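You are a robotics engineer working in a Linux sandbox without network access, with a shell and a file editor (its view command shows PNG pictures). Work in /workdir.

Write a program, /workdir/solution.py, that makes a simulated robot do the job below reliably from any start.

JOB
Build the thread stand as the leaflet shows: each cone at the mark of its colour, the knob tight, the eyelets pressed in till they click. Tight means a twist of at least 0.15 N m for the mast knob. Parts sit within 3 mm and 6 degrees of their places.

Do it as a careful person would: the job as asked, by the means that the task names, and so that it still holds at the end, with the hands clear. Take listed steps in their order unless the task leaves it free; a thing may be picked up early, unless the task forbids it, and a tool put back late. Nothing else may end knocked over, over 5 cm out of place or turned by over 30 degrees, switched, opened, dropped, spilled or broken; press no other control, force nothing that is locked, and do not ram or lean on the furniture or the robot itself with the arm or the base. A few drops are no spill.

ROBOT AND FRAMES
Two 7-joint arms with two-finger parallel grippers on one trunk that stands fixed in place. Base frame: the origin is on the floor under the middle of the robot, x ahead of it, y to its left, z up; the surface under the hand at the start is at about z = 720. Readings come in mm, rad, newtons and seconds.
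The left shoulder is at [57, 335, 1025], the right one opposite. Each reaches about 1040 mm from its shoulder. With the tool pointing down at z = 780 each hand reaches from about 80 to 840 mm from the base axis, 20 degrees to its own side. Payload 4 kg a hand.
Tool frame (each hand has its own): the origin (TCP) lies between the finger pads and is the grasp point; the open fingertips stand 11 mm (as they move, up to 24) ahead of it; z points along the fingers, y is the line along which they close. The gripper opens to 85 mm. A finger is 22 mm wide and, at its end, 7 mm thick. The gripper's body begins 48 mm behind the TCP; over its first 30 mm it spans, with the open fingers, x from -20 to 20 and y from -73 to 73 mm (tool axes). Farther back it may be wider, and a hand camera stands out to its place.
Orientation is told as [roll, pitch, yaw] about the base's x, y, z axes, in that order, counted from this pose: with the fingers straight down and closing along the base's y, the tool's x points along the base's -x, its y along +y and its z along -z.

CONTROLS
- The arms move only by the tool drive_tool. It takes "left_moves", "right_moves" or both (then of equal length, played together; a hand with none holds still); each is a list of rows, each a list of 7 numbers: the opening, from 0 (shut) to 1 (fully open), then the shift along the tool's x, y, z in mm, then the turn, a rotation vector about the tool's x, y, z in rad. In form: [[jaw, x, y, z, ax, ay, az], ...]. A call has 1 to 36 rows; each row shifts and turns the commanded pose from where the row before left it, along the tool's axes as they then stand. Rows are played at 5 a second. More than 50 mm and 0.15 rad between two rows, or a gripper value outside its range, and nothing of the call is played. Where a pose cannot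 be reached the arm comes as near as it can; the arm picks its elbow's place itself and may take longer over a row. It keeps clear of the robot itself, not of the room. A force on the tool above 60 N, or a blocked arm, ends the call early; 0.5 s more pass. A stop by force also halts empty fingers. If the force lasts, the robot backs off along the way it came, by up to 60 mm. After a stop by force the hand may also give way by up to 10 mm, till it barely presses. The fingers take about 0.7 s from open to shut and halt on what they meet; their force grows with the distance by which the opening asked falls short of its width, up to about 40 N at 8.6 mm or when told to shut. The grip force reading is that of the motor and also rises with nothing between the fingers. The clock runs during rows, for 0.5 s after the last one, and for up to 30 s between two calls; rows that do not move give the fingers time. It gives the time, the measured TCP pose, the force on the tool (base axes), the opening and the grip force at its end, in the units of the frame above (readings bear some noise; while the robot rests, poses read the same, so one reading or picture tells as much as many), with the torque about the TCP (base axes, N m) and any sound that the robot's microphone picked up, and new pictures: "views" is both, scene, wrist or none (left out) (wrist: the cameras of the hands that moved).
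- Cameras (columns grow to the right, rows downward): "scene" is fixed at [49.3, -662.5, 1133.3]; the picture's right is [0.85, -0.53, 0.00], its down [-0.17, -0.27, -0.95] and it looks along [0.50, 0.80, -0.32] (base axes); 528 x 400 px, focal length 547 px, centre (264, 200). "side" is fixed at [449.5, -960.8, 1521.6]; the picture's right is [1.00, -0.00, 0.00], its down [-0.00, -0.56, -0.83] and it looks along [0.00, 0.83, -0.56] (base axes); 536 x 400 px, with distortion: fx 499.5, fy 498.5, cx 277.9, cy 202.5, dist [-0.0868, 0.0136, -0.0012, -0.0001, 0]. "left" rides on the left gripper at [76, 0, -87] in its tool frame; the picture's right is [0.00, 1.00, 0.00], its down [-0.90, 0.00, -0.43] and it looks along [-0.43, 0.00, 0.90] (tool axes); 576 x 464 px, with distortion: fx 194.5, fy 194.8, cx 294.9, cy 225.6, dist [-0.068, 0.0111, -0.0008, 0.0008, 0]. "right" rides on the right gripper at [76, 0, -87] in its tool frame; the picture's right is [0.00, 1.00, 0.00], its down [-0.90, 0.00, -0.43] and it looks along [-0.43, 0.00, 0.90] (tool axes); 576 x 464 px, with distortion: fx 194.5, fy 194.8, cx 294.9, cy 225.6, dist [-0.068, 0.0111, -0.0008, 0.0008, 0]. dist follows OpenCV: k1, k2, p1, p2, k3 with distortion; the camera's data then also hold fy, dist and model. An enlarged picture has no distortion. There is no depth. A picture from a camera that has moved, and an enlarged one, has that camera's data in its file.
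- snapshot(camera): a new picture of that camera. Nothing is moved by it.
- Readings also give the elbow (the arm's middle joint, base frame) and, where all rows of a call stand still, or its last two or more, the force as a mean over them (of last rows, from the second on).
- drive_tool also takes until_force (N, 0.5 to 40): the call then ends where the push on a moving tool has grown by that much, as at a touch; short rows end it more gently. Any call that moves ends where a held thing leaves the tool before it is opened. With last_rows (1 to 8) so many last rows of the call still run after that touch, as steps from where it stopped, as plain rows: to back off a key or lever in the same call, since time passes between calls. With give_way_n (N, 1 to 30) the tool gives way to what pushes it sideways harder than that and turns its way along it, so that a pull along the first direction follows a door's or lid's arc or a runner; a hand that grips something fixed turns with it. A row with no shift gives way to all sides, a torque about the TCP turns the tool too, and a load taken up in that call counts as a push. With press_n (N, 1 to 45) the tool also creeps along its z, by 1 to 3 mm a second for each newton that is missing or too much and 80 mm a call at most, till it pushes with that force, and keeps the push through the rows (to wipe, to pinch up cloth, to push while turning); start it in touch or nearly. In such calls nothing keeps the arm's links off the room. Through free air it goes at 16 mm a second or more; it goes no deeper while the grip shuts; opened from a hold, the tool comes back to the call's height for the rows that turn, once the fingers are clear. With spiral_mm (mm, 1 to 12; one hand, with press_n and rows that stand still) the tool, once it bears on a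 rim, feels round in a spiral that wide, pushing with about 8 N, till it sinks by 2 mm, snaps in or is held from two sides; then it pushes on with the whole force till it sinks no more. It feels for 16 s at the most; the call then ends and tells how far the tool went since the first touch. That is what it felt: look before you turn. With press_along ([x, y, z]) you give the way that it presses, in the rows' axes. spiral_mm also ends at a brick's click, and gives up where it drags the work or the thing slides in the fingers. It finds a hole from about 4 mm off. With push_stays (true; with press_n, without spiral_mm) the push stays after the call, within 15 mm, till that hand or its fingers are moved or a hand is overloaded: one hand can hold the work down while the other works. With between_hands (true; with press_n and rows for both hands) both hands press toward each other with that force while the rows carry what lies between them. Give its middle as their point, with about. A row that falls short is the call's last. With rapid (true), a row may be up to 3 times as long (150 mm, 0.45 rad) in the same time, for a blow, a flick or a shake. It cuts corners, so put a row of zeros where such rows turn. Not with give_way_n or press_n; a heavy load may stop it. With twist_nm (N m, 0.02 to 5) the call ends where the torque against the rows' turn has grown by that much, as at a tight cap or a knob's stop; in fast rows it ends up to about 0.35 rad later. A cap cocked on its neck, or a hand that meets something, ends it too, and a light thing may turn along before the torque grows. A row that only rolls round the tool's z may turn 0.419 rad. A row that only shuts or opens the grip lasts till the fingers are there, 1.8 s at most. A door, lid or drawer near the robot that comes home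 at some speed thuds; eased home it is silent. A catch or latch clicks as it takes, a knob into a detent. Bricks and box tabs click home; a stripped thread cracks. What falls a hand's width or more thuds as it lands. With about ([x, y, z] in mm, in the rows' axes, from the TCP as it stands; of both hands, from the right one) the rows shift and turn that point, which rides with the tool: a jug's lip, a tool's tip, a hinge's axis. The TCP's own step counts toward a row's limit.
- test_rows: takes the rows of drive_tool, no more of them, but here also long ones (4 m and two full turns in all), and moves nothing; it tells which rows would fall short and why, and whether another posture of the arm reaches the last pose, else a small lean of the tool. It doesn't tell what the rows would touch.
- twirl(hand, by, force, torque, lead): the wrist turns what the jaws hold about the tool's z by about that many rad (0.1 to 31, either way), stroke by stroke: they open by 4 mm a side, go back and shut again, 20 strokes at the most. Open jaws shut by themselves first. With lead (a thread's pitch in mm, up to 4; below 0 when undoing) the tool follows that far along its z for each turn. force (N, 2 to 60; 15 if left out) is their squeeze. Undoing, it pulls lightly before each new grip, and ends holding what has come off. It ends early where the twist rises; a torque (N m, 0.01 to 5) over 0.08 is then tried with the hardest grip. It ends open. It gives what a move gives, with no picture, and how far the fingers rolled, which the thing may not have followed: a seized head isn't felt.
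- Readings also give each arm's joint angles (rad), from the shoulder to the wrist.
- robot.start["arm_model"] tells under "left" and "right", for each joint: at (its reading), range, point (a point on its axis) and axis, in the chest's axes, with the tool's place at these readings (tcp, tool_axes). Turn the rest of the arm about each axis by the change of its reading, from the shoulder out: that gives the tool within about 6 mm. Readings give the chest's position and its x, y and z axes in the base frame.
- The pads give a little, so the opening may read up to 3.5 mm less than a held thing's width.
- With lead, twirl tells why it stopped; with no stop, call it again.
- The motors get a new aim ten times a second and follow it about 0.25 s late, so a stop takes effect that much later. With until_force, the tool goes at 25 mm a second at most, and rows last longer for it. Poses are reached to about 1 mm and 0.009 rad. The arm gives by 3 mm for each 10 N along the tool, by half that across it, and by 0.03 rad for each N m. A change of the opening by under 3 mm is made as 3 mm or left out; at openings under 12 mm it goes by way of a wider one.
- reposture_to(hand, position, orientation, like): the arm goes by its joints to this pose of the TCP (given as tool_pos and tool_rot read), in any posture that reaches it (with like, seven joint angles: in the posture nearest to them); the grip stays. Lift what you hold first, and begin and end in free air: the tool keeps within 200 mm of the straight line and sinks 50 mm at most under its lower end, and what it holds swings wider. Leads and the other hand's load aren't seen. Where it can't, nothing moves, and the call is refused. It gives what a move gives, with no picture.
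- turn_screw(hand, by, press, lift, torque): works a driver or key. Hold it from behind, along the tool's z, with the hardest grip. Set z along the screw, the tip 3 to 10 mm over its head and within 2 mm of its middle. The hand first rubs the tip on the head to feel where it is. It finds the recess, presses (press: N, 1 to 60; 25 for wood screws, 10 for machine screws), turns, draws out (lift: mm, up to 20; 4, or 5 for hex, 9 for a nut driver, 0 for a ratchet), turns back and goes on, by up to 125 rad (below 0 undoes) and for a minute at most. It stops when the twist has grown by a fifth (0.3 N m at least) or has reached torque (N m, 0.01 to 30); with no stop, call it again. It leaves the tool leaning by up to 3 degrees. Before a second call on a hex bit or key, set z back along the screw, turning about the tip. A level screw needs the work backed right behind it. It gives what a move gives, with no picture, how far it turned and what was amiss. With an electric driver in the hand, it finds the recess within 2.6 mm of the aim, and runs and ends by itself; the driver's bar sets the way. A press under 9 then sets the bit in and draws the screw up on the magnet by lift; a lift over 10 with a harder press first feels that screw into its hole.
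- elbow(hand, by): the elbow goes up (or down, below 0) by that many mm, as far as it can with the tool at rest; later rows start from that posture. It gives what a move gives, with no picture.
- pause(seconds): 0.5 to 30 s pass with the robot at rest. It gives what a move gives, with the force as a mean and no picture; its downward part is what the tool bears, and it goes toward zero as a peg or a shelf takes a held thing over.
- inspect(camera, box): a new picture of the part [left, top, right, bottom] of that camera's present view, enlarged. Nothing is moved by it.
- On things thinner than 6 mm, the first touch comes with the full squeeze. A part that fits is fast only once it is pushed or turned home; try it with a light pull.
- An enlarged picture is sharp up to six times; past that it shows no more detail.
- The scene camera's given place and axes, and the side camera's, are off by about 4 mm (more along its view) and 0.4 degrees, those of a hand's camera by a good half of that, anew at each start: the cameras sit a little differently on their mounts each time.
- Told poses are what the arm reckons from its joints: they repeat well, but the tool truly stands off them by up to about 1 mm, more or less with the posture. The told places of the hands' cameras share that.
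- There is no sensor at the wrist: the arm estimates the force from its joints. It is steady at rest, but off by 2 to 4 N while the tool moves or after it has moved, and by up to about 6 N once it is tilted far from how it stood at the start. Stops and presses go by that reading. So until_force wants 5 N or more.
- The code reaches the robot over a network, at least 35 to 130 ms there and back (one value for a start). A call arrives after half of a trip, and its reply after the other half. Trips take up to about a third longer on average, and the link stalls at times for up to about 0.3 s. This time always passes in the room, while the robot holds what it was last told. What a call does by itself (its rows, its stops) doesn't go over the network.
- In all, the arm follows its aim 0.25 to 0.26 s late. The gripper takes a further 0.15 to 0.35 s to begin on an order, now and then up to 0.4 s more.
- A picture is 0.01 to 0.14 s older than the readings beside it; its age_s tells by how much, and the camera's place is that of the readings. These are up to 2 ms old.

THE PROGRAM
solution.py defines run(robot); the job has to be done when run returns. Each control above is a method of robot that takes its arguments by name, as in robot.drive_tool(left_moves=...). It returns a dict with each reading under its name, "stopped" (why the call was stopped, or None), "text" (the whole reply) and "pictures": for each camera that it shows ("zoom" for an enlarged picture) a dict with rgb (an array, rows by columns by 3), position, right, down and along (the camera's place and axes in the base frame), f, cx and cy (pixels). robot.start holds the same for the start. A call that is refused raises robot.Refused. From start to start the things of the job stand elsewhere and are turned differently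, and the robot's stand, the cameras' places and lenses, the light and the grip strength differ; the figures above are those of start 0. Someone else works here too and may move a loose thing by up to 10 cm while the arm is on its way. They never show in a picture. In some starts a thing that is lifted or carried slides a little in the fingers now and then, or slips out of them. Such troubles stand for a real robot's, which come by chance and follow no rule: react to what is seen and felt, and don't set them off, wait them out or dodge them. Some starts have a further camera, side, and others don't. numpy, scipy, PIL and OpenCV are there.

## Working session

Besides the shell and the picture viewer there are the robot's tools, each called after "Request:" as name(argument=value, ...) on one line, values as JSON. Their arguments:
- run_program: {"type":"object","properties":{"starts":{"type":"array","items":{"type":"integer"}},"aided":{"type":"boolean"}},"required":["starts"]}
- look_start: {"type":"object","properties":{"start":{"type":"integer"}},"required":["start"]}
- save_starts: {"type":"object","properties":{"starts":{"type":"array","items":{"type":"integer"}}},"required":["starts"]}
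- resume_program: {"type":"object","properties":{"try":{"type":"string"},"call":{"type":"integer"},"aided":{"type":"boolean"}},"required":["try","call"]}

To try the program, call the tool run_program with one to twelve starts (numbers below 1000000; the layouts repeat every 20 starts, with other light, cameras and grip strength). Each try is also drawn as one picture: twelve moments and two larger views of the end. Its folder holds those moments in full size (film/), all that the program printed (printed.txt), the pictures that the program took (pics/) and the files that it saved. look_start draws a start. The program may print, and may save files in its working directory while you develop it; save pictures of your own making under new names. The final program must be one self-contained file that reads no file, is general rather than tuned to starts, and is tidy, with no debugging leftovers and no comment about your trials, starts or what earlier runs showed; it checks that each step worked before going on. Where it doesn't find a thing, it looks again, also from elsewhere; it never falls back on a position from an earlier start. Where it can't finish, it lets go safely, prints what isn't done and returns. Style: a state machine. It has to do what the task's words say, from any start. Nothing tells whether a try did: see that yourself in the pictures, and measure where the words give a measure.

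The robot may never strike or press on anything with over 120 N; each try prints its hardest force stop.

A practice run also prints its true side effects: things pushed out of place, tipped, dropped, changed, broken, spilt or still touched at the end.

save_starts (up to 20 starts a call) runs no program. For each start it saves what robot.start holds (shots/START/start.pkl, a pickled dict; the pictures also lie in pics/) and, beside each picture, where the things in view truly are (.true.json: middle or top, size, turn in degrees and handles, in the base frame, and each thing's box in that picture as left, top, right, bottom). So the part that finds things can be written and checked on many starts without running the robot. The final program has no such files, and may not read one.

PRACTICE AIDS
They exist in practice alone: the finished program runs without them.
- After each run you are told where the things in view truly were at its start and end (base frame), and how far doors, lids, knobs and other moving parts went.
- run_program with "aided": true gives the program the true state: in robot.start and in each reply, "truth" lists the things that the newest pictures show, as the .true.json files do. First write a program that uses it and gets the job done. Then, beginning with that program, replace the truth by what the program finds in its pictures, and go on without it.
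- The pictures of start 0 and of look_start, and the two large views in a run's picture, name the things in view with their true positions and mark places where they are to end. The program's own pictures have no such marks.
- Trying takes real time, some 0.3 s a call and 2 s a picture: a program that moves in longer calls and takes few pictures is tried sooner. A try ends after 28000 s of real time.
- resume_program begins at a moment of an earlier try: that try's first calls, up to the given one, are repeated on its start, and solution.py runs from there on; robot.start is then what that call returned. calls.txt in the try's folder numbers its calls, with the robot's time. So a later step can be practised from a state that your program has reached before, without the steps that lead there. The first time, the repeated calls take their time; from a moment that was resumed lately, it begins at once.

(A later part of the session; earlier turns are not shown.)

Request:
run_program(starts=[404,427,449,471], aided=true)

```text
start 404: the program ran to its end; ended at 1495 s after 944 calls; force stops 0; side effects: none; picture: runs/022_start404/film.png
truly, at the start (base frame, mm): thread stand base middle [540.0, -36.0, 762.0], turned -88.0 degrees; rubber pad middle [420.0, 179.0, 724.0], turned 3.0 degrees; cone holder middle [764.0, -309.0, 740.0], turned -96.0 degrees; blue thread cone middle [502.0, 215.0, 774.0], turned -97.0 degrees; rubber pad middle [280.0, 9.0, 724.0], turned 109.0 degrees; cone holder middle [438.0, -358.0, 740.0], turned -24.0 degrees; red thread cone middle [582.0, 232.0, 774.0], turned -90.0 degrees; rubber pad middle [313.0, 226.0, 724.0], turned -119.0 degrees; cone holder middle [315.0, -168.0, 740.0], turned -152.0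 degrees; yellow thread cone middle [581.0, 151.0, 774.0], turned -85.0 degrees; lower mast middle [495.0, -235.0, 787.0], turned -77.0 degrees; mast coupler middle [442.0, -434.0, 752.0], turned 176.0 degrees; threaded mast middle [540.0, -225.0, 798.0], turned -77.0 degrees; guide arm middle [390.0, 16.0, 730.0], turned -101.0 degrees; mast knob middle [568.0, -329.0, 727.0], turned -41.0 degrees; thread eyelet middle [386.0, -260.0, 752.0], turned -77.0 degrees
truly, at the end (base frame, mm): thread stand base middle [540.0, -36.0, 762.0], turned -88.0 degrees; rubber pad middle [529.0, -37.0, 738.0], turned -59.0 degrees; cone holder middle [526.0, 41.0, 763.0], turned 49.0 degrees; blue thread cone middle [526.0, 42.0, 797.0], turned -113.0 degrees; rubber pad middle [533.0, -115.0, 738.0], turned 80.0 degrees; cone holder middle [532.0, -115.0, 763.0], turned 8.0 degrees; red thread cone middle [529.0, -38.0, 797.0], turned -118.0 degrees; rubber pad middle [526.0, 41.0, 738.0], turned -163.0 degrees; cone holder middle [529.0, -37.0, 763.0], turned -150.0 degrees; yellow thread cone middle [532.0, -115.0, 797.0], turned -158.0 degrees; lower mast middle [583.0, -35.0, 794.0], turned 92.0 degrees; mast coupler middle [696.0, -337.0, 752.0], turned 90.0 degrees; threaded mast middle [540.0, -225.0, 798.0], turned -77.0 degrees; guide arm middle [390.0, 16.0, 730.0], turned -101.0 degrees; mast knob middle [568.0, -329.0, 727.0], turned -41.0 degrees; thread eyelet middle [386.0, -260.0, 752.0], turned -77.0 degrees
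Not finished, because the right hand did not get to its place. Not in place: coupler, threaded mast, guide arm, knob, eyelet, eyelet, eyelet.
1676s real ['99:grip:pad:the part left the fingers', '125:approach:pad:the pad is not where it was', '188:carry:pad:the part left the fingers', '363:carry:cone holder:the part left the fingers', '477:carry:yellow cone:the part left the fingers', '555:carry:blue cone:the part left the fingers'] 15

start 427: the program ran to its end; ended at 1028 s after 682 calls; force stops 0; side effects: none; picture: runs/022_start427/film.png
truly, at the start (base frame, mm): thread stand base middle [486.0, 56.0, 762.0], turned -91.0 degrees; rubber pad middle [259.0, 181.0, 724.0], turned 22.0 degrees; cone holder middle [604.0, -238.0, 740.0], turned -153.0 degrees; blue thread cone middle [454.0, 309.0, 774.0], turned -106.0 degrees; rubber pad middle [353.0, 280.0, 724.0], turned -84.0 degrees; cone holder middle [266.0, -116.0, 740.0], turned -18.0 degrees; red thread cone middle [434.0, 231.0, 774.0], turned -84.0 degrees; rubber pad middle [249.0, 311.0, 724.0], turned -44.0 degrees; cone holder middle [317.0, -266.0, 740.0], turned -1.0 degrees; yellow thread cone middle [543.0, 267.0, 774.0], turned -96.0 degrees; lower mast middle [468.0, -125.0, 787.0], turned -96.0 degrees; mast coupler middle [235.0, 17.0, 752.0], turned -38.0 degrees; threaded mast middle [514.0, -130.0, 798.0], turned -96.0 degrees; guide arm middle [358.0, 68.0, 730.0], turned -87.0 degrees; mast knob middle [576.0, -294.0, 727.0], turned 12.0 degrees; thread eyelet middle [357.0, -113.0, 752.0], turned -96.0 degrees
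truly, at the end (base frame, mm): thread stand base middle [486.0, 56.0, 762.0], turned -91.0 degrees; rubber pad middle [477.0, 135.0, 738.0], turned -37.0 degrees; cone holder middle [473.0, -22.0, 763.0], turned -123.0 degrees; blue thread cone middle [454.0, 309.0, 774.0], turned -106.0 degrees; rubber pad middle [473.0, -21.0, 738.0], turned -160.0 degrees; cone holder middle [262.0, -84.0, 735.0], turned -110.0 degrees; red thread cone middle [434.0, 231.0, 774.0], turned -84.0 degrees; rubber pad middle [474.0, 56.0, 738.0], turned -164.0 degrees; cone holder middle [475.0, 56.0, 763.0], turned 27.0 degrees; yellow thread cone middle [543.0, 267.0, 774.0], turned -96.0 degrees; lower mast middle [468.0, -125.0, 787.0], turned -96.0 degrees; mast coupler middle [235.0, 17.0, 752.0], turned -38.0 degrees; threaded mast middle [514.0, -130.0, 798.0], turned -96.0 degrees; guide arm middle [357.0, 68.0, 730.0], turned -87.0 degrees; mast knob middle [576.0, -294.0, 727.0], turned 12.0 degrees; thread eyelet middle [357.0, -113.0, 752.0], turned -96.0 degrees
Not finished, because the cone holder cannot be reached. Not in place: cone holder, yellow cone, red cone, blue cone, lower mast, coupler, threaded mast, guide arm, knob, eyelet, eyelet, eyelet.
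1162s real ['96:carry:pad:the part left the fingers', '267:carry:cone holder:the part left the fingers', '502:choose:cone holder:the cone holder cannot be reached', '524:choose:cone holder:the cone holder cannot be reached', '546:choose:cone holder:the cone holder cannot be reached', '568:choose:cone holder:the cone holder cannot be reached'] 11

start 449: the program ran to its end; ended at 2546 s after 1609 calls; force stops 0; side effects: none; picture: runs/022_start449/film.png
truly, at the start (base frame, mm): thread stand base middle [553.0, 60.0, 762.0], turned -91.0 degrees; rubber pad middle [408.0, 284.0, 724.0], turned -129.0 degrees; cone holder middle [544.0, -266.0, 740.0], turned 88.0 degrees; blue thread cone middle [585.0, 336.0, 774.0], turned -90.0 degrees; rubber pad middle [311.0, 79.0, 724.0], turned -121.0 degrees; cone holder middle [315.0, -17.0, 740.0], turned 172.0 degrees; red thread cone middle [716.0, 344.0, 774.0], turned -7.0 degrees; rubber pad middle [317.0, 189.0, 724.0], turned 81.0 degrees; cone holder middle [397.0, -239.0, 740.0], turned -84.0 degrees; yellow thread cone middle [509.0, 244.0, 774.0], turned -117.0 degrees; lower mast middle [524.0, -110.0, 787.0], turned -90.0 degrees; mast coupler middle [611.0, -250.0, 752.0], turned -95.0 degrees; threaded mast middle [570.0, -110.0, 798.0], turned -90.0 degrees; guide arm middle [412.0, 42.0, 730.0], turned -88.0 degrees; mast knob middle [598.0, -189.0, 727.0], turned 84.0 degrees; thread eyelet middle [412.0, -110.0, 752.0], turned -90.0 degrees
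truly, at the end (base frame, mm): thread stand base middle [553.0, 60.0, 762.0], turned -91.0 degrees; rubber pad middle [540.0, -17.0, 738.0], turned -164.0 degrees; cone holder middle [542.0, 60.0, 763.0], turned 115.0 degrees; blue thread cone middle [542.0, 138.0, 797.0], turned -105.0 degrees; rubber pad middle [543.0, 138.0, 738.0], turned -97.0 degrees; red thread cone middle [542.0, 61.0, 797.0], turned 4.0 degrees; rubber pad middle [542.0, 60.0, 738.0], turned 75.0 degrees; cone holder middle [541.0, -17.0, 763.0], turned -70.0 degrees; yellow thread cone middle [540.0, -17.0, 797.0], turned -148.0 degrees; lower mast middle [595.0, 60.0, 794.0], turned 89.0 degrees; mast coupler middle [632.0, -37.0, 731.0], turned 37.0 degrees; threaded mast middle [570.0, -110.0, 798.0], turned -90.0 degrees; guide arm middle [426.0, 199.0, 730.0], turned 166.0 degrees; mast knob middle [597.0, -191.0, 727.0], turned 84.0 degrees; thread eyelet middle [412.0, -110.0, 752.0], turned -90.0 degrees; thread eyelet middle [447.0, -110.0, 752.0], turned -90.0 degrees
Not finished, because the coupler cannot be reached. Not in place: coupler, threaded mast, guide arm, knob, eyelet, eyelet, eyelet.
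2928s real ['68:carry:pad:the part left the fingers', '132:grip:pad:the part left the fingers', '199:carry:pad:the part left the fingers', '286:carry:cone holder:the part left the fingers', '459:carry:red cone:the part left the fingers', '594:carry:coupler:the part left the fingers'] 14

start 471: the program ran to its end; ended at 1117 s after 671 calls; force stops 0; side effects: none; picture: runs/022_start471/film.png
truly, at the start (base frame, mm): thread stand base middle [480.0, -71.0, 762.0], turned -90.0 degrees; rubber pad middle [365.0, 87.0, 724.0], turned 74.0 degrees; cone holder middle [307.0, -351.0, 740.0], turned -140.0 degrees; blue thread cone middle [450.0, 112.0, 774.0], turned -81.0 degrees; rubber pad middle [236.0, 134.0, 724.0], turned 20.0 degrees; cone holder middle [287.0, -225.0, 740.0], turned -50.0 degrees; red thread cone middle [557.0, 186.0, 774.0], turned -90.0 degrees; rubber pad middle [244.0, 35.0, 724.0], turned -152.0 degrees; cone holder middle [354.0, -452.0, 740.0], turned 120.0 degrees; yellow thread cone middle [553.0, 111.0, 774.0], turned -95.0 degrees; lower mast middle [506.0, -246.0, 787.0], turned -87.0 degrees; mast coupler middle [498.0, -351.0, 752.0], turned -46.0 degrees; threaded mast middle [552.0, -244.0, 798.0], turned -87.0 degrees; guide arm middle [340.0, -77.0, 730.0], turned -91.0 degrees; mast knob middle [560.0, -328.0, 727.0], turned 86.0 degrees; thread eyelet middle [394.0, -253.0, 752.0], turned -87.0 degrees
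truly, at the end (base frame, mm): thread stand base middle [480.0, -71.0, 762.0], turned -90.0 degrees; rubber pad middle [469.0, -71.0, 738.0], turned 75.0 degrees; cone holder middle [469.0, -149.0, 763.0], turned -110.0 degrees; blue thread cone middle [450.0, 112.0, 774.0], turned -81.0 degrees; rubber pad middle [468.0, 7.0, 738.0], turned 48.0 degrees; cone holder middle [469.0, -71.0, 763.0], turned 51.0 degrees; red thread cone middle [557.0, 186.0, 774.0], turned -90.0 degrees; rubber pad middle [469.0, -149.0, 738.0], turned 165.0 degrees; cone holder middle [346.0, 209.0, 735.0], turned -10.0 degrees; yellow thread cone middle [553.0, 111.0, 774.0], turned -95.0 degrees; lower mast middle [506.0, -246.0, 787.0], turned -87.0 degrees; mast coupler middle [498.0, -351.0, 752.0], turned -46.0 degrees; threaded mast middle [552.0, -244.0, 798.0], turned -87.0 degrees; guide arm middle [340.0, -77.0, 730.0], turned -91.0 degrees; mast knob middle [560.0, -328.0, 727.0], turned 86.0 degrees; thread eyelet middle [394.0, -253.0, 752.0], turned -87.0 degrees
Not finished, because the hand met something over the cone holder. Not in place: cone holder, yellow cone, red cone, blue cone, lower mast, coupler, threaded mast, guide arm, knob, eyelet, eyelet, eyelet.
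1308s real ['153:carry:cone holder:the part left the fingers', '187:grip:cone holder:the part left the fingers', '358:carry:cone holder:the part left the fingers', '404:approach:cone holder:the cone holder is not where it wa', '433:grip:cone holder:the hand met something over the co', '460:approach:cone holder:the cone holder is not where it wa'] 11
```

```bash
cd /workdir; grep -v -E "^\[[0-9]+ [0-9]+s\]   (fit|settle)" runs/022_start404/log.txt | awk '{n=substr($1,2)+0} n>=630' | cut -c1-250 | head -120
```

```text
[633 1006s] grip:yellow cone 
[640 1014s]   TRUE yellow thread cone [477.0, 266.0, 858.0] tilt 0 yaw -130.0 [804.0, 912.0]
[640 1017s] carry:yellow cone w 43.5 F [-2.3 -0.2 -1.2] hold [-0.12  0.   75.39]
[641 1017s]   TRUE yellow thread cone [532.0, -113.0, 871.0] tilt 0 yaw -158.0 [817.0, 925.0]
[641 1024s] line_up:yellow cone 
[644 1024s] insert:yellow cone w 43.5 F [-2.3 -1.5  0.5] hold [-0.12 -0.38 75.28]
[645 1024s]   TRUE yellow thread cone [531.0, -114.0, 860.0] tilt 0 yaw -158.0 [805.0, 914.0]
[652 1032s] lower:yellow cone w 43.5 F [-1.6  0.9 -1.1] hold [-0.12 -0.38 75.28] inseat [ 0.18 -0.5  64.18] yaw -0.4 tilt 0.2
[653 1032s]   TRUE yellow thread cone [532.0, -115.0, 797.0] tilt 0 yaw -158.0 [743.0, 851.0]
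[653 1032s]   STOP stopped in row 32 (left hand): the force on the tool changed by as much as was asked; the commanded pose now l F [-1.6, -0.2, 2.3] at [532.1, -114.8, 818.6]
[654 1041s] fasten:yellow cone w 43.5 F [-1.5 -0.2  2.3] hold [-0.12 -0.38 75.28] inseat [-0.   -0.09  0.58] yaw -0.4 tilt 0.2
[654 1041s] let_go:yellow cone w 43.5 F [-1.5 -0.2  2.3] hold [-0.12 -0.38 75.28] inseat [-0.   -0.09  0.58] yaw -0.4 tilt 0.2
[656 1044s] check:yellow cone 
[658 1045s] choose:yellow cone local [ -0.49 -78.12  22.6 ] yaw -0.0 tilt 0.2
[658 1045s] approach:lower mast right [ 495.42 -234.61  839.  ] yaw -167.1 tilt 180.0 -> [584.04 -34.47 846.  ] yaw 2.3 tilt 180.0
[664 1059s] grip:lower mast 
[673 1070s]   TRUE lower mast [495.0, -235.0, 871.0] tilt 0 yaw -79.0 [811.0, 931.0]
[673 1072s] carry:lower mast w 12.0 F [ 0.1  0.  -0.5] hold [  0.08   0.   112.06]
[674 1072s]   TRUE lower mast [585.0, -34.0, 934.0] tilt 0 yaw 91.0 [874.0, 994.0]
[675 1080s]   TRUE lower mast [584.0, -34.0, 857.0] tilt 0 yaw 91.0 [797.0, 917.0]
[675 1081s] line_up:lower mast 
[678 1082s] insert:lower mast w 12.0 F [-0.1 -0.2 -0.7] hold [  0.08  -0.12 111.62]
[679 1082s]   TRUE lower mast [584.0, -34.0, 835.0] tilt 0 yaw 92.0 [775.0, 895.0]
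[685 1089s]   TRUE lower mast [584.0, -35.0, 838.0] tilt 0 yaw 92.0 [778.0, 898.0]
[686 1091s] lower:lower mast w 12.0 F [-0.5 -0.6  0.2] hold [  0.08  -0.12 111.62] inseat [ 0.01 -0.22 43.68] yaw -0.2 tilt 0.2
[687 1091s]   TRUE lower mast [583.0, -34.0, 794.0] tilt 0 yaw 92.0 [734.0, 854.0]
[688 1097s] fasten:lower mast w 12.0 F [-0.7 -0.6  6. ] hold [  0.08  -0.12 111.62] inseat [-0.17  0.19  0.28] yaw -0.2 tilt 0.2
[688 1097s] let_go:lower mast w 12.0 F [-0.7 -0.6  6. ] hold [  0.08  -0.12 111.62] inseat [-0.17  0.19  0.28] yaw -0.2 tilt 0.2
[690 1101s] check:lower mast 
[692 1102s] choose:lower mast local [53.83 -0.17 14.  ] yaw -0.3 tilt 0.1
[692 1102s] approach:coupler right [ 443.4  -433.09  778.  ] yaw -90.2 tilt 180.0 -> [583.01 -34.28 881.5 ] yaw -88.0 tilt 179.9
[697 1109s] grip:coupler 
[704 1117s]   TRUE mast coupler [443.0, -435.0, 835.0] tilt 0 yaw 176.0 [803.0, 867.0]
[704 1120s] carry:coupler w 22.8 F [ 1.4  0.4 -0.7] hold [-0.26  0.   58.2 ]
[705 1120s]   TRUE mast coupler [500.0, -361.0, 734.0] tilt 90 yaw 111.0 [722.0, 746.0]
[705 1120s]   HEARD heard: thud
[705 1123s]   DROP coupler row 9 [ 481.98 -322.26  887.2 ] yaw 1.1 tilt 0.4 None
[706 1123s]   TRUE mast coupler [499.0, -362.0, 731.0] tilt 90 yaw 90.0 [720.0, 743.0]
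[707 1126s]   SHORT at [ 482.  -322.5  946. ] yaw -88.9 tilt 179.7 for [582.86 -34.08 947.2 ] yaw -88.0 tilt 179.9 d 307.3 J [0.215, 0.377, 0.272, 1.742, -0.113, 1.045, 1.688] slack 85 wind 118 lean [ 0.  0. -1.]
[707 1126s] TROUBLE Dropped the part left the fingers
[707 1126s] recover:coupler 
[711 1134s] choose:coupler local [ 482.4  -322.13  720.06] yaw 1.1 tilt 0.2
[711 1134s] search:coupler 
[720 1143s]   spot coupler ['0.48@[ 480. -360.  720.]t0', '0.40@[ 519. -361.  720.]t0']
[720 1143s]   spot coupler ['0.86@[ 532. -361.  732.]t90']
[729 1154s] choose:coupler local [ 468.17 -360.58  731.5 ] yaw 179.9 tilt 90.0
[729 1154s] approach:coupler right [ 520.94 -360.64  747.01] yaw 179.9 tilt 150.0 -> [ 316.98 -320.79  772.77] yaw 90.0 tilt 120.0
[734 1164s] grip:coupler 
[741 1172s]   TRUE mast coupler [500.0, -360.0, 816.0] tilt 90 yaw 93.0 [805.0, 828.0]
[741 1175s] carry:coupler w 23.2 F [-0.2  0.7  0.2] hold [-38.03   0.    39.78]
[742 1175s]   TRUE mast coupler [317.0, -335.0, 766.0] tilt 0 yaw 90.0 [734.0, 798.0]
[742 1182s] line_up:coupler 
[744 1184s] insert:coupler w 23.2 F [ 1.5  2.  -0.7] hold [-38.61  -0.4   40.43]
[745 1184s]   TRUE mast coupler [316.0, -336.0, 756.0] tilt 0 yaw 90.0 [724.0, 788.0]
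[749 1188s]   TRUE mast coupler [317.0, -338.0, 752.0] tilt 0 yaw 90.0 [720.0, 784.0]
[749 1188s]   STOP stopped in row 4 (right hand): the force on the tool changed by as much as was asked; the commanded pose now l F [2.3, 1.6, 0.4] at [316.8, -322.3, 773.4]
[749 1189s] let_go:coupler w 23.2 F [2.3 1.6 0.4] hold [-38.61  -0.4   40.43] inseat [-0.84 -0.47 -0.24] yaw -0.4 tilt 0.4
[751 1192s] choose:coupler local [ 317.45 -337.13  720.  ] yaw 90.0 tilt 0.0
[751 1192s] approach:coupler right [ 317.45 -337.13  778.  ] yaw -90.0 tilt 180.0 -> [583.01 -34.28 881.5 ] yaw -88.0 tilt 179.9
[757 1205s] grip:coupler 
[764 1213s]   TRUE mast coupler [316.0, -338.0, 836.0] tilt 0 yaw 89.0 [804.0, 868.0]
[764 1216s] carry:coupler w 22.8 F [ 0.5  0.8 -1.1] hold [-0.45  0.   57.98]
[765 1216s]   TRUE mast coupler [562.0, -60.0, 922.0] tilt 1 yaw 93.0 [890.0, 954.0]
[766 1223s]   SHORT at [561.7 -60.8 947.4] yaw -86.9 tilt 179.6 for [582.86 -33.94 946.98] yaw -88.0 tilt 179.8 d 36.3 J [3.061, -1.136, 1.581, 1.211, 1.159, 1.702, 0.468] slack 85 wind 118 lean [ 0.  0. -1.]
[766 1223s] TROUBLE Trouble the right hand did not get to its place
[766 1223s] recover:coupler 
[766 1223s] set_down:coupler 
[767 1223s] carry:coupler w 22.8 F [-0.3  0.3  1.3] hold [-0.45  0.   57.98]
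[768 1223s]   TRUE mast coupler [696.0, -336.0, 777.0] tilt 0 yaw 90.0 [745.0, 809.0]
[768 1229s] line_up:coupler 
[770 1230s] insert:coupler w 22.8 F [0.1 0.2 1. ] hold [-0.45 -0.01 58.14]
[771 1230s]   TRUE mast coupler [695.0, -336.0, 755.0] tilt 0 yaw 90.0 [723.0, 787.0]
[773 1233s]   TRUE mast coupler [696.0, -336.0, 752.0] tilt 0 yaw 90.0 [720.0, 784.0]
[773 1235s] let_go:coupler w 22.8 F [-0.5  0.4  4.2] hold [-0.45 -0.01 58.14] inseat [-1.12  0.44 -0.45] yaw 0.1 tilt 0.0
[775 1238s] choose:coupler local [ 695.86 -335.85  720.  ] yaw -0.0 tilt 0.0
[775 1238s] approach:coupler right [ 695.86 -335.85  778.  ] yaw 90.0 tilt 180.0 -> [583.01 -34.28 881.5 ] yaw 92.0 tilt 179.9
[780 1247s] grip:coupler 
[787 1255s]   TRUE mast coupler [695.0, -336.0, 836.0] tilt 0 yaw 90.0 [804.0, 868.0]
[787 1258s] carry:coupler w 23.2 F [ 0.2 -0.7 -1.5] hold [ 0.32  0.   58.25]
[788 1258s]   TRUE mast coupler [601.0, -81.0, 921.0] tilt 0 yaw 92.0 [889.0, 953.0]
[789 1263s]   SHORT at [601.1 -81.4 947.6] yaw 91.4 tilt 179.4 for [582.87 -34.22 947.25] yaw 92.0 tilt 179.7 d 51.8 J [3.058, -1.171, 1.574, 1.084, 1.208, 1.74, -2.58] slack 85 wind 298 lean [ 0.  0. -1.]
[789 1263s] TROUBLE Trouble the right hand did not get to its place
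[789 1263s] recover:coupler 
[789 1263s] set_down:coupler 
[790 1264s] carry:coupler w 23.2 F [ 0.7 -1.1 -0.2] hold [ 0.32  0.   58.25]
[791 1270s] line_up:coupler 
[793 1271s] insert:coupler w 22.8 F [-0.3 -0.3  0.6] hold [ 0.32 -0.2  58.14]
[796 1275s] let_go:coupler w 22.8 F [-1.7 -0.1  2.7] hold [ 0.32 -0.2  58.14] inseat [-0.06 -1.02  0.18] yaw -0.3 tilt 0.1
[798 1278s] choose:coupler local [ 696.92 -337.32  720.  ] yaw -0.0 tilt 0.0
[798 1278s] approach:coupler right [ 696.92 -337.32  778.  ] yaw 90.0 tilt 180.0 -> [583.01 -34.28 881.5 ] yaw 92.0 tilt 179.9
[803 1281s] grip:coupler 
[810 1292s] carry:coupler w 22.8 F [-1.2 -0.5 -0.7] hold [-0.67  0.   58.35]
[811 1292s]   TRUE mast coupler [603.0, -84.0, 922.0] tilt 0 yaw 91.0 [890.0, 954.0]
[812 1297s]   SHORT at [603.2 -84.6 948. ] yaw 90.9 tilt 179.6 for [582.89 -34.87 947.35] yaw 92.0 tilt 179.9 d 55.8 J [3.056, -1.164, 1.587, 1.084, 1.206, 1.74, -2.581] slack 85 wind 297 lean [ 0. -0. -1.]
[812 1297s] TROUBLE Trouble the right hand did not get to its place
[812 1297s] recover:coupler 
[812 1297s] set_down:coupler 
[813 1298s] carry:coupler w 22.8 F [-0.1 -0.5 -0.1] hold [-0.67  0.   58.35]
[814 1304s] line_up:coupler 
[816 1305s] insert:coupler w 22.8 F [-0.6  1.3  0. ] hold [-0.67  0.01 58.58]
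[819 1309s] let_go:coupler w 22.8 F [-0.8  0.7  3.5] hold [-0.67  0.01 58.58] inseat [ 0.15 -0.61 -0.16] yaw 0.1 tilt 0.3
[821 1312s] choose:coupler local [ 697.12 -336.9   720.  ] yaw -0.0 tilt 0.0
[821 1312s] approach:coupler right [ 697.12 -336.9   778.  ] yaw 90.0 tilt 180.0 -> [583.01 -34.28 881.5 ] yaw 92.0 tilt 179.9
[826 1315s] grip:coupler 
[833 1325s] carry:coupler w 22.8 F [-0.1  0.3 -1.7] hold [ 0.31  0.   58.11]
[835 1331s]   SHORT at [601.  -83.3 947.4] yaw 91.4 tilt 179.9 for [582.87 -34.18 947.11] yaw 92.0 tilt 179.8 d 53.5 J [3.061, -1.171, 1.576, 1.08, 1.21, 1.751, -2.578] slack 85 wind 298 lean [ 0.  0. -1.]
[835 1331s] TROUBLE Trouble the right hand did not get to its place
[835 1331s] recover:coupler 
[835 1331s] set_down:coupler 
[836 1332s] carry:coupler w 22.8 F [-0.3 -1.5 -2.1] hold [ 0.31  0.   58.11]
[837 1332s]   TRUE mast coupler [698.0, -335.0, 773.0] tilt 0 yaw 90.0 [741.0, 805.0]
[837 1337s] line_up:coupler 
[839 1338s] insert:coupler w 22.8 F [0.3 0.8 0. ] hold [ 0.31 -0.06 61.33]
[844 1344s] let_go:coupler w 22.8 F [-0.6  0.7  2.3] hold [ 0.31 -0.06 61.33] inseat [0.71 0.27 0.02] yaw -0.0 tilt 0.4
[846 1347s] choose:coupler local [ 697.69 -336.02  720.  ] yaw -0.0 tilt 0.0
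[846 1347s] approach:coupler right [ 697.69 -336.02  778.  ] yaw 90.0 tilt 180.0 -> [583.01 -34.28 881.5 ] yaw 92.0 tilt 179.9
[851 1350s] grip:coupler 
[858 1358s]   TRUE mast coupler [698.0, -336.0, 836.0] tilt 0 yaw 90.0 [804.0, 868.0]
[858 1360s] carry:coupler w 22.8 F [-1.4 -1.2 -0.7] hold [-0.13  0.   58.01]
[860 1366s]   SHORT at [601.4 -81.8 947.1] yaw 91.9 tilt 179.5 for [582.88 -34.53 947.01] yaw 92.0 tilt 179.8 d 51.5 J [3.058, -1.171, 1.576, 1.084, 1.208, 1.742, -2.569] slack 85 wind 297 lean [ 0.  0. -1.]
```

```bash
cd /workdir; f(){ grep -v -E "^\[[0-9]+ [0-9]+s\]   (fit|settle)" runs/$1/log.txt | awk -v a=$2 -v b=$3 '{n=substr($1,2)+0} n>=a&&n<=b' | grep -v -E "\] (line_up|insert|recover|fasten)" | sed 's/(\(left\|right\) hand): the force on the tool changed by as much as was asked; the commanded pose now l//' | cut -c1-170; }; f 022_start427 260 525
```

```text
[264 433s]   TRUE cone holder [265.0, -117.0, 824.0] tilt 0 yaw -18.0 [804.0, 844.0]
[264 435s] carry:cone holder w 30.4 F [-0.8  1.1 -1. ] hold [ 0.42  0.   38.07]
[265 435s]   TRUE cone holder [295.0, -107.0, 735.0] tilt 96 yaw -90.0 [711.0, 759.0]
[265 435s]   HEARD heard: thud
[265 437s]   DROP cone holder row 2 [291.61 -93.91 843.9 ] yaw -0.2 tilt 0.1 None
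[267 440s]   SHORT at [292.6 -94.3 882.3] yaw -0.2 tilt 179.7 for [474.57  56.44 857.07] yaw -1.0 tilt 179.9 d 239.1 J [0.005, 0.532, -1.08, 2.1, 0.627, 0.873, 1.682] sla
[267 440s] TROUBLE Dropped the part left the fingers
[271 452s] choose:cone holder local [291.66 -93.91 720.08] yaw -0.2 tilt 0.3
[271 452s] search:cone holder 
[280 461s]   spot cone holder ['0.37@[ 290. -110.  720.]t0', '0.37@[ 301. -106.  720.]t0']
[280 461s]   spot cone holder ['0.36@[ 298. -107.  760.]t180']
[280 461s]   spot cone holder ['0.66@[ 316. -106.  737.]t96']
[280 461s]   spot cone holder ['0.40@[438.  14. 734.]t0', '0.37@[455. -46. 734.]t0', '0.32@[437. -46. 734.]t0']
[280 461s]   spot cone holder ['0.39@[433.   9. 774.]t180', '0.36@[434. -52. 774.]t180', '0.27@[446. -50. 774.]t180']
[280 461s]   spot cone holder ['0.47@[371.  69. 751.]t96', '0.45@[458.  10. 751.]t96', '0.45@[458. -50. 751.]t96']
[280 461s]   spot cone holder ['0.39@[ 309. -253.  752.]t0', '0.27@[ 480. -136.  752.]t0']
[280 461s]   spot cone holder ['0.56@[ 314. -253.  792.]t180', '0.17@[ 479. -138.  792.]t180']
[289 472s]   cpu 6
[289 472s] choose:cone holder local [ 275.28 -112.32  737.11] yaw -165.8 tilt 95.7
[289 472s] approach:cone holder right [ 315.54 -266.18  758.  ] yaw -30.0 tilt 180.0 -> [474.18  56.44 780.6 ] yaw -1.0 tilt 180.0
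[294 482s] grip:cone holder 
[301 490s]   TRUE cone holder [316.0, -266.0, 824.0] tilt 0 yaw -1.0 [804.0, 844.0]
[301 492s] carry:cone holder w 31.2 F [-1.3  0.2 -0.9] hold [-0.19  0.   37.09]
[302 492s]   TRUE cone holder [474.0, 57.0, 840.0] tilt 0 yaw 27.0 [820.0, 860.0]
[306 499s]   TRUE cone holder [474.0, 56.0, 826.0] tilt 0 yaw 27.0 [806.0, 847.0]
[315 509s] lower:cone holder w 31.2 F [-0.6 -0.4  0.8] hold [-0.19 -0.15 36.93] inseat [-0.26 -0.59 64.24] yaw -0.3 tilt 0.2
[316 509s]   TRUE cone holder [475.0, 56.0, 763.0] tilt 0 yaw 27.0 [743.0, 783.0]
[316 509s]   STOP stopped in row 32 (right hand): the force on the tool changed by as much as was asked; the commanded pose now  F [-0.5, 0.1, 1.2] at [474.9, 55.9, 779.8
[317 518s] let_go:cone holder w 31.2 F [-0.4  0.1  1.2] hold [-0.19 -0.15 36.93] inseat [ 0.24 -0.62  0.44] yaw -0.3 tilt 0.2
[319 520s] check:cone holder 
[321 521s] choose:cone holder local [-0.35 -0.44 22.6 ] yaw 0.0 tilt 0.1
[321 521s] approach:cone holder left [ 301.82 -105.6   745.66] yaw 14.2 tilt 174.3 -> [268.47 -83.4  745.66] yaw -0.0 tilt 174.3
[327 538s] grip:cone holder 
[334 547s]   TRUE cone holder [296.0, -108.0, 819.0] tilt 96 yaw -91.0 [795.0, 843.0]
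[334 549s] carry:cone holder w 30.4 F [ 0.6  0.6 -2.4] hold [26.37  0.   11.62]
[335 549s]   TRUE cone holder [261.0, -83.0, 750.0] tilt 96 yaw -106.0 [726.0, 774.0]
[338 552s]   TRUE cone holder [262.0, -84.0, 738.0] tilt 95 yaw -104.0 [714.0, 762.0]
[340 554s]   TRUE cone holder [261.0, -84.0, 735.0] tilt 96 yaw -105.0 [711.0, 759.0]
[340 556s] let_go:cone holder w 30.4 F [0.5 1.  4.5] hold [26.55 -0.05 11.43] inseat [-0.06 -0.24  0.04] yaw -0.1 tilt 0.1
[342 559s] choose:cone holder local [241.14 -83.64 737.11] yaw -0.0 tilt 95.7
[342 559s] approach:cone holder left [268.52 -83.64 745.66] yaw 0.0 tilt 174.3 -> [268.47 -83.4  745.66] yaw -0.0 tilt 174.3
[347 565s] grip:cone holder 
[354 573s]   TRUE cone holder [262.0, -83.0, 819.0] tilt 96 yaw -103.0 [794.0, 843.0]
[354 576s] carry:cone holder w 30.8 F [ 1.1 -0.8 -1.6] hold [26.11  0.   11.37]
[360 582s] let_go:cone holder w 30.8 F [0.  0.4 4.7] hold [26.23 -0.08 11.38] inseat [-0.21 -0.75  0.06] yaw 0.1 tilt 0.2
[361 582s]   TRUE cone holder [262.0, -91.0, 735.0] tilt 96 yaw 173.0 [716.0, 754.0]
[362 584s]   TRUE cone holder [262.0, -81.0, 735.0] tilt 96 yaw -99.0 [709.0, 761.0]
[362 586s] choose:cone holder local [241.18 -84.15 737.11] yaw -0.0 tilt 95.7
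[362 586s] approach:cone holder left [268.55 -84.15 745.66] yaw 0.0 tilt 174.3 -> [268.47 -83.4  745.66] yaw -0.0 tilt 174.3
[367 591s] grip:cone holder 
[374 602s] carry:cone holder w 30.8 F [ 1.8  0.5 -1.2] hold [25.77  0.   11.92]
[380 608s] let_go:cone holder w 30.8 F [-0.6  0.6  5.4] hold [25.6  -0.21 11.91] inseat [-0.06 -0.32  1.1 ] yaw 0.1 tilt 0.3
[381 608s]   TRUE cone holder [263.0, -78.0, 735.0] tilt 96 yaw -95.0 [710.0, 760.0]
[382 612s] choose:cone holder local [242.2  -83.72 737.11] yaw -0.0 tilt 95.7
[382 612s] approach:cone holder left [269.57 -83.72 745.66] yaw 0.0 tilt 174.3 -> [268.47 -83.4  745.66] yaw -0.0 tilt 174.3
[387 618s] choose:cone holder local [242.96 -93.13 737.11] yaw 3.6 tilt 95.7
[387 618s] approach:cone holder left [270.28 -91.41 745.66] yaw 3.6 tilt 174.3 -> [268.47 -83.4  745.66] yaw -0.0 tilt 174.3
[392 624s] grip:cone holder 
[401 634s]   TRUE cone holder [263.0, -92.0, 819.0] tilt 96 yaw -136.0 [798.0, 839.0]
[401 636s] carry:cone holder w 30.8 F [ 0.2  0.1 -2.4] hold [25.9   0.   11.37]
[407 643s] let_go:cone holder w 30.8 F [-0.4  1.6  4.8] hold [26.16 -0.14 11.78] inseat [ 0.13 -0.23  0.62] yaw -0.0 tilt 0.2
[409 644s]   TRUE cone holder [262.0, -87.0, 735.0] tilt 96 yaw 135.0 [714.0, 756.0]
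[409 646s] choose:cone holder local [241.7  -83.63 737.11] yaw -0.0 tilt 95.7
[409 646s] approach:cone holder left [269.07 -83.63 745.66] yaw 0.0 tilt 174.3 -> [268.47 -83.4  745.66] yaw -0.0 tilt 174.3
[414 652s] grip:cone holder 
[421 661s]   TRUE cone holder [262.0, -87.0, 819.0] tilt 96 yaw 135.0 [798.0, 840.0]
[421 663s] carry:cone holder w 30.8 F [ 0.5  0.8 -1.2] hold [26.49  0.   11.21]
[427 670s] let_go:cone holder w 30.8 F [-1.5  0.6  4.9] hold [26.67 -0.01 11.25] inseat [-0.03  0.07  0.2 ] yaw -0.1 tilt 0.2
[429 672s] choose:cone holder local [241.3  -83.33 737.11] yaw -0.0 tilt 95.7
[429 672s] approach:cone holder right [268.67 -83.33 745.66] yaw 0.0 tilt 174.3 -> [268.47 -83.4  745.66] yaw -0.0 tilt 174.3
[435 690s] choose:cone holder local [240.76 -77.12 737.11] yaw -2.1 tilt 95.7
[435 690s] approach:cone holder left [268.11 -78.11 745.66] yaw -2.1 tilt 174.3 -> [268.47 -83.4  745.66] yaw -0.0 tilt 174.3
[441 708s] grip:cone holder 
[448 717s]   TRUE cone holder [262.0, -78.0, 819.0] tilt 96 yaw -111.0 [796.0, 842.0]
[448 719s] carry:cone holder w 30.0 F [ 0.6  0.  -2. ] hold [26.3   0.   11.17]
[456 727s] let_go:cone holder w 30.0 F [-0.3  0.1  5.5] hold [26.06 -0.14 11.36] inseat [ 0.03 -0.32  0.24] yaw -0.0 tilt 0.2
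[458 731s] choose:cone holder local [241.33 -83.72 737.11] yaw -0.0 tilt 95.7
[458 731s] approach:cone holder left [268.7  -83.72 745.66] yaw 0.0 tilt 174.3 -> [268.47 -83.4  745.66] yaw -0.0 tilt 174.3
[463 736s] grip:cone holder 
[470 747s] carry:cone holder w 30.0 F [ 1.9  0.6 -1.6] hold [26.69  0.   11.19]
[472 749s]   TRUE cone holder [264.0, -83.0, 750.0] tilt 96 yaw -109.0 [727.0, 773.0]
[478 756s] let_go:cone holder w 30.0 F [-0.6  1.1  4.6] hold [26.49 -0.07 11.29] inseat [ 0.47 -0.26  0.44] yaw 0.1 tilt 0.1
[480 758s] choose:cone holder local [241.49 -83.66 737.11] yaw -0.0 tilt 95.7
[480 758s] approach:cone holder left [268.86 -83.66 745.66] yaw 0.0 tilt 174.3 -> [268.47 -83.4  745.66] yaw -0.0 tilt 174.3
[485 764s] grip:cone holder 
[492 775s] carry:cone holder w 30.0 F [ 0.4 -1.3 -1.8] hold [27.06  0.   11.3 ]
[500 784s] let_go:cone holder w 30.0 F [-1.5  1.8  4.2] hold [26.96 -0.2  11.51] inseat [ 0.32 -0.32  0.26] yaw -0.0 tilt 0.2
[502 787s] choose:cone holder local [241.32 -83.72 737.11] yaw -0.0 tilt 95.7
[502 787s] TROUBLE Trouble the cone holder cannot be reached
[506 798s] choose:cone holder 
[506 798s] search:cone holder 
[515 808s]   spot cone holder ['0.40@[256. -84. 720.]t0']
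[515 808s]   spot cone holder ['0.37@[265. -84. 760.]t180', '0.37@[265. -84. 760.]t180']
[515 808s]   spot cone holder ['0.99@[241. -84. 737.]t96']
[515 808s]   spot cone holder ['0.41@[437.  14. 734.]t0', '0.39@[436. -45. 734.]t0', '0.20@[409.   8. 734.]t0']
[515 808s]   spot cone holder ['0.45@[432. -51. 774.]t180', '0.38@[433.  10. 774.]t180', '0.17@[426.  55. 774.]t180']
[515 808s]   spot cone holder ['0.73@[430.  -2. 751.]t96', '0.55@[461. -49. 751.]t96']
[515 808s]   spot cone holder ['0.31@[ 387. -125.  769.]t96', '0.30@[431. -96. 769.]t96', '0.30@[ 427. -109.  769.]t96']
[524 817s]   cpu 6
[524 817s] choose:cone holder 
[524 817s] TROUBLE Trouble the cone holder cannot be reached
```

```bash
cd /workdir; cat > dev/lg.sh <<'EOF'
#!/bin/bash
# lg.sh RUN from to [extra exclude]
grep -v -E "^\[[0-9]+ [0-9]+s\]   (fit|settle|cpu)" /workdir/runs/$1/log.txt | awk -v a=$2 -v b=$3 '{n=substr($1,2)+0} n>=a&&n<=b' | grep -v -E "\] (line_up|insert|recover|fasten|check|lower${4:+|$4})" | sed 's/(\(left\|right\) hand): the force on the tool changed by as much as was asked; the commanded pose now l//; s/^\[\([0-9]*\) [0-9]*s\] */\1 /; s/  */ /g; s/\.0\([],]\)/\1/g' | cut -c1-150
EOF
chmod +x dev/lg.sh; dev/lg.sh 022_start471 150 671 "  spot|carry" | head -130
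```

```text
150 TRUE cone holder [353, -452, 824] tilt 0 yaw 120.0 [804, 844]
151 TRUE cone holder [437, -317, 735] tilt 96 yaw 54.0 [712, 758]
151 HEARD heard: thud
151 DROP cone holder row 10 [ 423.84 -265.43 843.5 ] yaw -18.9 tilt 0.2 None
153 SHORT at [ 424.7 -266.1 881.1] yaw -33.9 tilt 179.5 for [ 470.72 -149.39 856.64] yaw -14.6 tilt 179.7 d 161.6 J [-0.295, 0.45, -0.635, 1.991, 0.37
153 TROUBLE Dropped the part left the fingers
157 choose:cone holder local [ 424.18 -265.27 720.04] yaw -18.9 tilt 0.1
157 search:cone holder 
175 choose:cone holder local [ 418.23 -311.5 737.11] yaw 166.3 tilt 95.7
175 approach:cone holder right [ 286.97 -224.5 758. ] yaw -15.0 tilt 180.0 -> [ 470.43 -149.32 780.6 ] yaw -14.6 tilt 180.0
180 grip:cone holder 
187 TRUE cone holder [317, -199, 738] tilt 88 yaw -47.0 [717, 758]
187 STOP stopped in row 8 (right hand): the held thing left the tool; the commanded pose is now the measured one F [-0.1, -0.6, -0.5] at [287.2, -225.
187 TROUBLE Dropped the part left the fingers
188 TRUE cone holder [313, -202, 735] tilt 96 yaw -46.0 [714, 757]
191 choose:cone holder local [ 287.74 -224.82 720.07] yaw 0.0 tilt 0.2
191 search:cone holder 
209 choose:cone holder local [ 299.02 -215.29 737.11] yaw -136.6 tilt 95.7
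209 approach:cone holder right [ 308.41 -352.06 759.36] yaw -45.0 tilt 172.0 -> [ 472.75 -149.92 781.96] yaw -14.6 tilt 172.0
214 grip:cone holder 
221 TRUE cone holder [307, -351, 824] tilt 0 yaw -140.0 [804, 844]
222 TRUE cone holder [470, -149, 838] tilt 0 yaw -110.0 [818, 858]
226 TRUE cone holder [469, -150, 827] tilt 0 yaw -110.0 [807, 847]
236 TRUE cone holder [469, -149, 763] tilt 0 yaw -110.0 [743, 783]
237 let_go:cone holder w 30.4 F [ 1.8 -1.1 3.9] hold [-3.05 0.01 39.85] inseat [-0.59 0.21 0.23] yaw 0.0 tilt 0.3
241 choose:cone holder local [ -0.52 -77.48 22.6 ] yaw -0.0 tilt 0.1
241 approach:cone holder right [ 324.11 -191.53 746.04] yaw -136.6 tilt 144.3 -> [275.72 63.27 753.5 ] yaw -30.0 tilt 120.0
246 grip:cone holder 
253 TRUE cone holder [313, -202, 820] tilt 96 yaw -45.0 [798, 841]
254 TRUE cone holder [264, 70, 756] tilt 0 yaw 51.0 [736, 776]
257 TRUE cone holder [263, 69, 743] tilt 0 yaw 51.0 [723, 763]
259 TRUE cone holder [263, 69, 740] tilt 0 yaw 51.0 [720, 760]
259 let_go:cone holder w 30.8 F [ 0.3 -0.9 4.2] hold [-22.25 0.07 26.9 ] inseat [-0.81 -0.66 0.24] yaw 0.1 tilt 0.2
261 choose:cone holder local [264.02 69.26 720. ] yaw -30.0 tilt 0.0
261 approach:cone holder left [264.02 69.26 758. ] yaw -0.0 tilt 180.0 -> [469.15 -70.57 780.6 ] yaw 0.2 tilt 180.0
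267 grip:cone holder 
274 TRUE cone holder [263, 68, 824] tilt 0 yaw 51.0 [804, 844]
275 TRUE cone holder [469, -70, 838] tilt 1 yaw 51.0 [818, 858]
279 TRUE cone holder [469, -71, 825] tilt 0 yaw 51.0 [805, 845]
291 TRUE cone holder [469, -71, 763] tilt 0 yaw 51.0 [743, 783]
291 STOP stopped in row 32 F [-1.1, 1.1, 2.2] at [468.6, -71.1, 781.3]
292 let_go:cone holder w 30.8 F [-1. 1.4 1.9] hold [ 0.27 0.08 37.91] inseat [-0.31 0.24 0.64] yaw 0.1 tilt 0.2
296 choose:cone holder local [-0.01 0.1 22.6 ] yaw -0.0 tilt 0.1
296 approach:cone holder right [ 444.83 -317.97 745.66] yaw 166.3 tilt 174.3 -> [ 381.31 -364.46 745.66] yaw -60.0 tilt 174.3
302 grip:cone holder 
309 TRUE cone holder [437, -316, 819] tilt 95 yaw 55.0 [797, 842]
310 TRUE cone holder [383, -370, 750] tilt 95 yaw -172.0 [727, 772]
313 TRUE cone holder [383, -372, 739] tilt 95 yaw -172.0 [716, 761]
317 TRUE cone holder [385, -372, 735] tilt 96 yaw -173.0 [712, 757]
317 let_go:cone holder w 30.0 F [ 0.6 -0.5 0.9] hold [-26.67 0.02 11.75] inseat [ 0.68 0.12 -0.5 ] yaw 0.1 tilt 0.1
319 choose:cone holder local [ 395.18 -388.71 737.11] yaw 120.0 tilt 95.7
319 approach:cone holder right [ 377.9 -358.78 746.04] yaw -60.0 tilt 144.3 -> [311.21 118.4 753.5 ] yaw -60.0 tilt 120.0
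324 grip:cone holder 
331 TRUE cone holder [385, -372, 819] tilt 96 yaw -169.0 [796, 842]
332 TRUE cone holder [302, 128, 765] tilt 3 yaw -75.0 [743, 786]
333 TRUE cone holder [302, 129, 757] tilt 0 yaw -75.0 [737, 777]
336 TRUE cone holder [301, 128, 744] tilt 0 yaw -75.0 [724, 764]
338 TRUE cone holder [305, 129, 743] tilt 1 yaw -75.0 [723, 763]
340 TRUE cone holder [305, 129, 740] tilt 0 yaw -75.0 [720, 760]
340 STOP stopped in row 4 F [-0.4, 0.8, 0.7] at [311, 118.5, 754.5]
340 let_go:cone holder w 30.4 F [-0.4 0.8 0.7] hold [-23.15 0. 27.5 ] inseat [-0.32 0.35 0.53] yaw 0.2 tilt 0.4
342 choose:cone holder local [305.19 129.52 720. ] yaw -60.0 tilt 0.0
342 approach:cone holder left [305.19 129.52 758. ] yaw -0.0 tilt 180.0 -> [468.71 7.06 780.6 ] yaw 0.5 tilt 180.0
348 grip:cone holder 
355 TRUE cone holder [305, 130, 823] tilt 0 yaw -75.0 [803, 843]
356 TRUE cone holder [327, 33, 740] tilt 180 yaw 68.0 [720, 760]
356 HEARD heard: thud
356 DROP cone holder row 4 [368.88 82.33 844.7 ] yaw 0.2 tilt 0.1 None
358 SHORT at [367.7 82.3 882.9] yaw 0.3 tilt 179.9 for [468.52 7.06 856.85] yaw 0.5 tilt 179.9 d 129.0 J [0.237, 0.49, -0.606, 1.909, 0.363, 0.852, 2.
358 TROUBLE Dropped the part left the fingers
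362 choose:cone holder local [368.63 82.45 720.07] yaw 0.2 tilt 0.2
362 search:cone holder 
380 choose:cone holder local [328.71 33.22 760. ] yaw -0.0 tilt 180.0
380 approach:cone holder left [331.68 44.3 745.09] yaw 75.0 tilt 135.0 -> [343.09 205.67 747.05] yaw 60.0 tilt 140.7
385 grip:cone holder 
392 TRUE cone holder [326, 34, 824] tilt 180 yaw 67.0 [804, 844]
393 TRUE cone holder [345, 210, 752] tilt 96 yaw 5.0 [730, 773]
396 TRUE cone holder [344, 210, 740] tilt 96 yaw 6.0 [718, 761]
398 TRUE cone holder [344, 210, 735] tilt 96 yaw 4.0 [714, 756]
398 let_go:cone holder w 31.6 F [0.6 0.1 4.6] hold [19.26 -0.13 -2.19] inseat [0.8 0.48 0.33] yaw 0.0 tilt 0.2
400 choose:cone holder local [334.81 192.28 737.11] yaw 60.0 tilt 95.7
400 approach:cone holder left [352.09 222.21 746.04] yaw -120.0 tilt 144.3 -> [295.72 175.23 753.5 ] yaw 30.0 tilt 120.0
404 TROUBLE Trouble the cone holder is not where it was
409 choose:cone holder local [334.81 192.28 737.11] yaw -120.0 tilt 95.7
409 search:cone holder 
427 choose:cone holder local [337.2 192.16 737.11] yaw -119.3 tilt 95.7
427 approach:cone holder left [354.42 222.89 744.41] yaw 60.7 tilt 129.3 -> [339.67 199.74 754.32] yaw 60.0 tilt 135.0
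432 grip:cone holder 
433 STOP stopped in row 11 F [1.4, -1.2, 1.8] at [353, 221.6, 762]
433 TROUBLE Trouble the hand met something over the cone holder
437 choose:cone holder local [336.92 192.38 737.11] yaw 60.7 tilt 95.7
437 search:cone holder 
455 choose:cone holder local [337.33 192.08 737.11] yaw -119.2 tilt 95.7
455 approach:cone holder left [354.18 222.26 746.04] yaw -119.2 tilt 144.3 -> [315.72 155.23 753.5 ] yaw 30.0 tilt 120.0
460 TROUBLE Trouble the cone holder is not where it was
465 choose:cone holder local [337.33 192.08 737.11] yaw -119.2 tilt 95.7
465 search:cone holder 
483 choose:cone holder local [337.42 192.26 737.11] yaw -119.2 tilt 95.7
483 approach:cone holder left [354.6 223.01 744.41] yaw 60.8 tilt 129.3 -> [339.67 199.74 754.32] yaw 60.0 tilt 135.0
488 grip:cone holder 
489 STOP stopped in row 11 F [0.8, -1.3, 0.2] at [352.5, 222.1, 762.8]
489 TROUBLE Trouble the hand met something over the cone holder
493 choose:cone holder local [336.79 192.59 737.11] yaw 60.7 tilt 95.7
493 search:cone holder 
511 choose:cone holder local [337.39 192.41 737.11] yaw -119.1 tilt 95.7
511 approach:cone holder left [354.23 222.59 746.04] yaw -119.1 tilt 144.3 -> [315.72 155.23 753.5 ] yaw 30.0 tilt 120.0
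517 grip:cone holder 
518 STOP stopped in row 12 F [0.5, 0.5, 0.3] at [354.1, 222.1, 756.8]
518 TROUBLE Trouble the hand met something over the cone holder
523 choose:cone holder local [337.54 193.59 737.11] yaw -118.9 tilt 95.7
523 search:cone holder 
568 choose:cone holder local [337.25 192.19 737.11] yaw -119.2 tilt 95.7
568 approach:cone holder left [354.45 222.94 744.41] yaw 60.8 tilt 129.3 -> [339.67 199.74 754.32] yaw 60.0 tilt 135.0
573 grip:cone holder 
574 STOP stopped in row 11 F [0.5, -0.7, 0.8] at [353, 222.1, 762.5]
574 TROUBLE Trouble the hand met something over the cone holder
578 choose:cone holder local [336.82 192.36 737.11] yaw 60.7 tilt 95.7
578 search:cone holder 
614 choose:cone holder local [337.07 192.42 736.18] yaw -121.6 tilt 96.0
614 approach:cone holder left [354.03 222.57 744.96] yaw -119.4 tilt 144.0 -> [315.72 155.23 753.5 ] yaw 30.0 tilt 120.0
619 grip:cone holder 
620 STOP stopped in row 12 F [0.9, -1.3, 1.7] at [353.2, 221.1, 757.4]
620 TROUBLE Trouble the hand met something over the cone holder
625 choose:cone holder local [336.74 192.43 736.18] yaw -119.3 tilt 96.0
625 search:cone holder 
661 choose:cone holder local [337.19 192.28 735.92] yaw -119.4 tilt 95.9
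661 approach:cone holder left [354.47 223. 743.07] yaw 60.6 tilt 129.1 -> [339.67 199.74 754.32] yaw 60.0 tilt 135.0
666 grip:cone holder 
667 STOP stopped in row 11 F [0.4, -2, 0.9] at [352.5, 221.8, 762.8]
667 TROUBLE Trouble the hand met something over the cone holder
```

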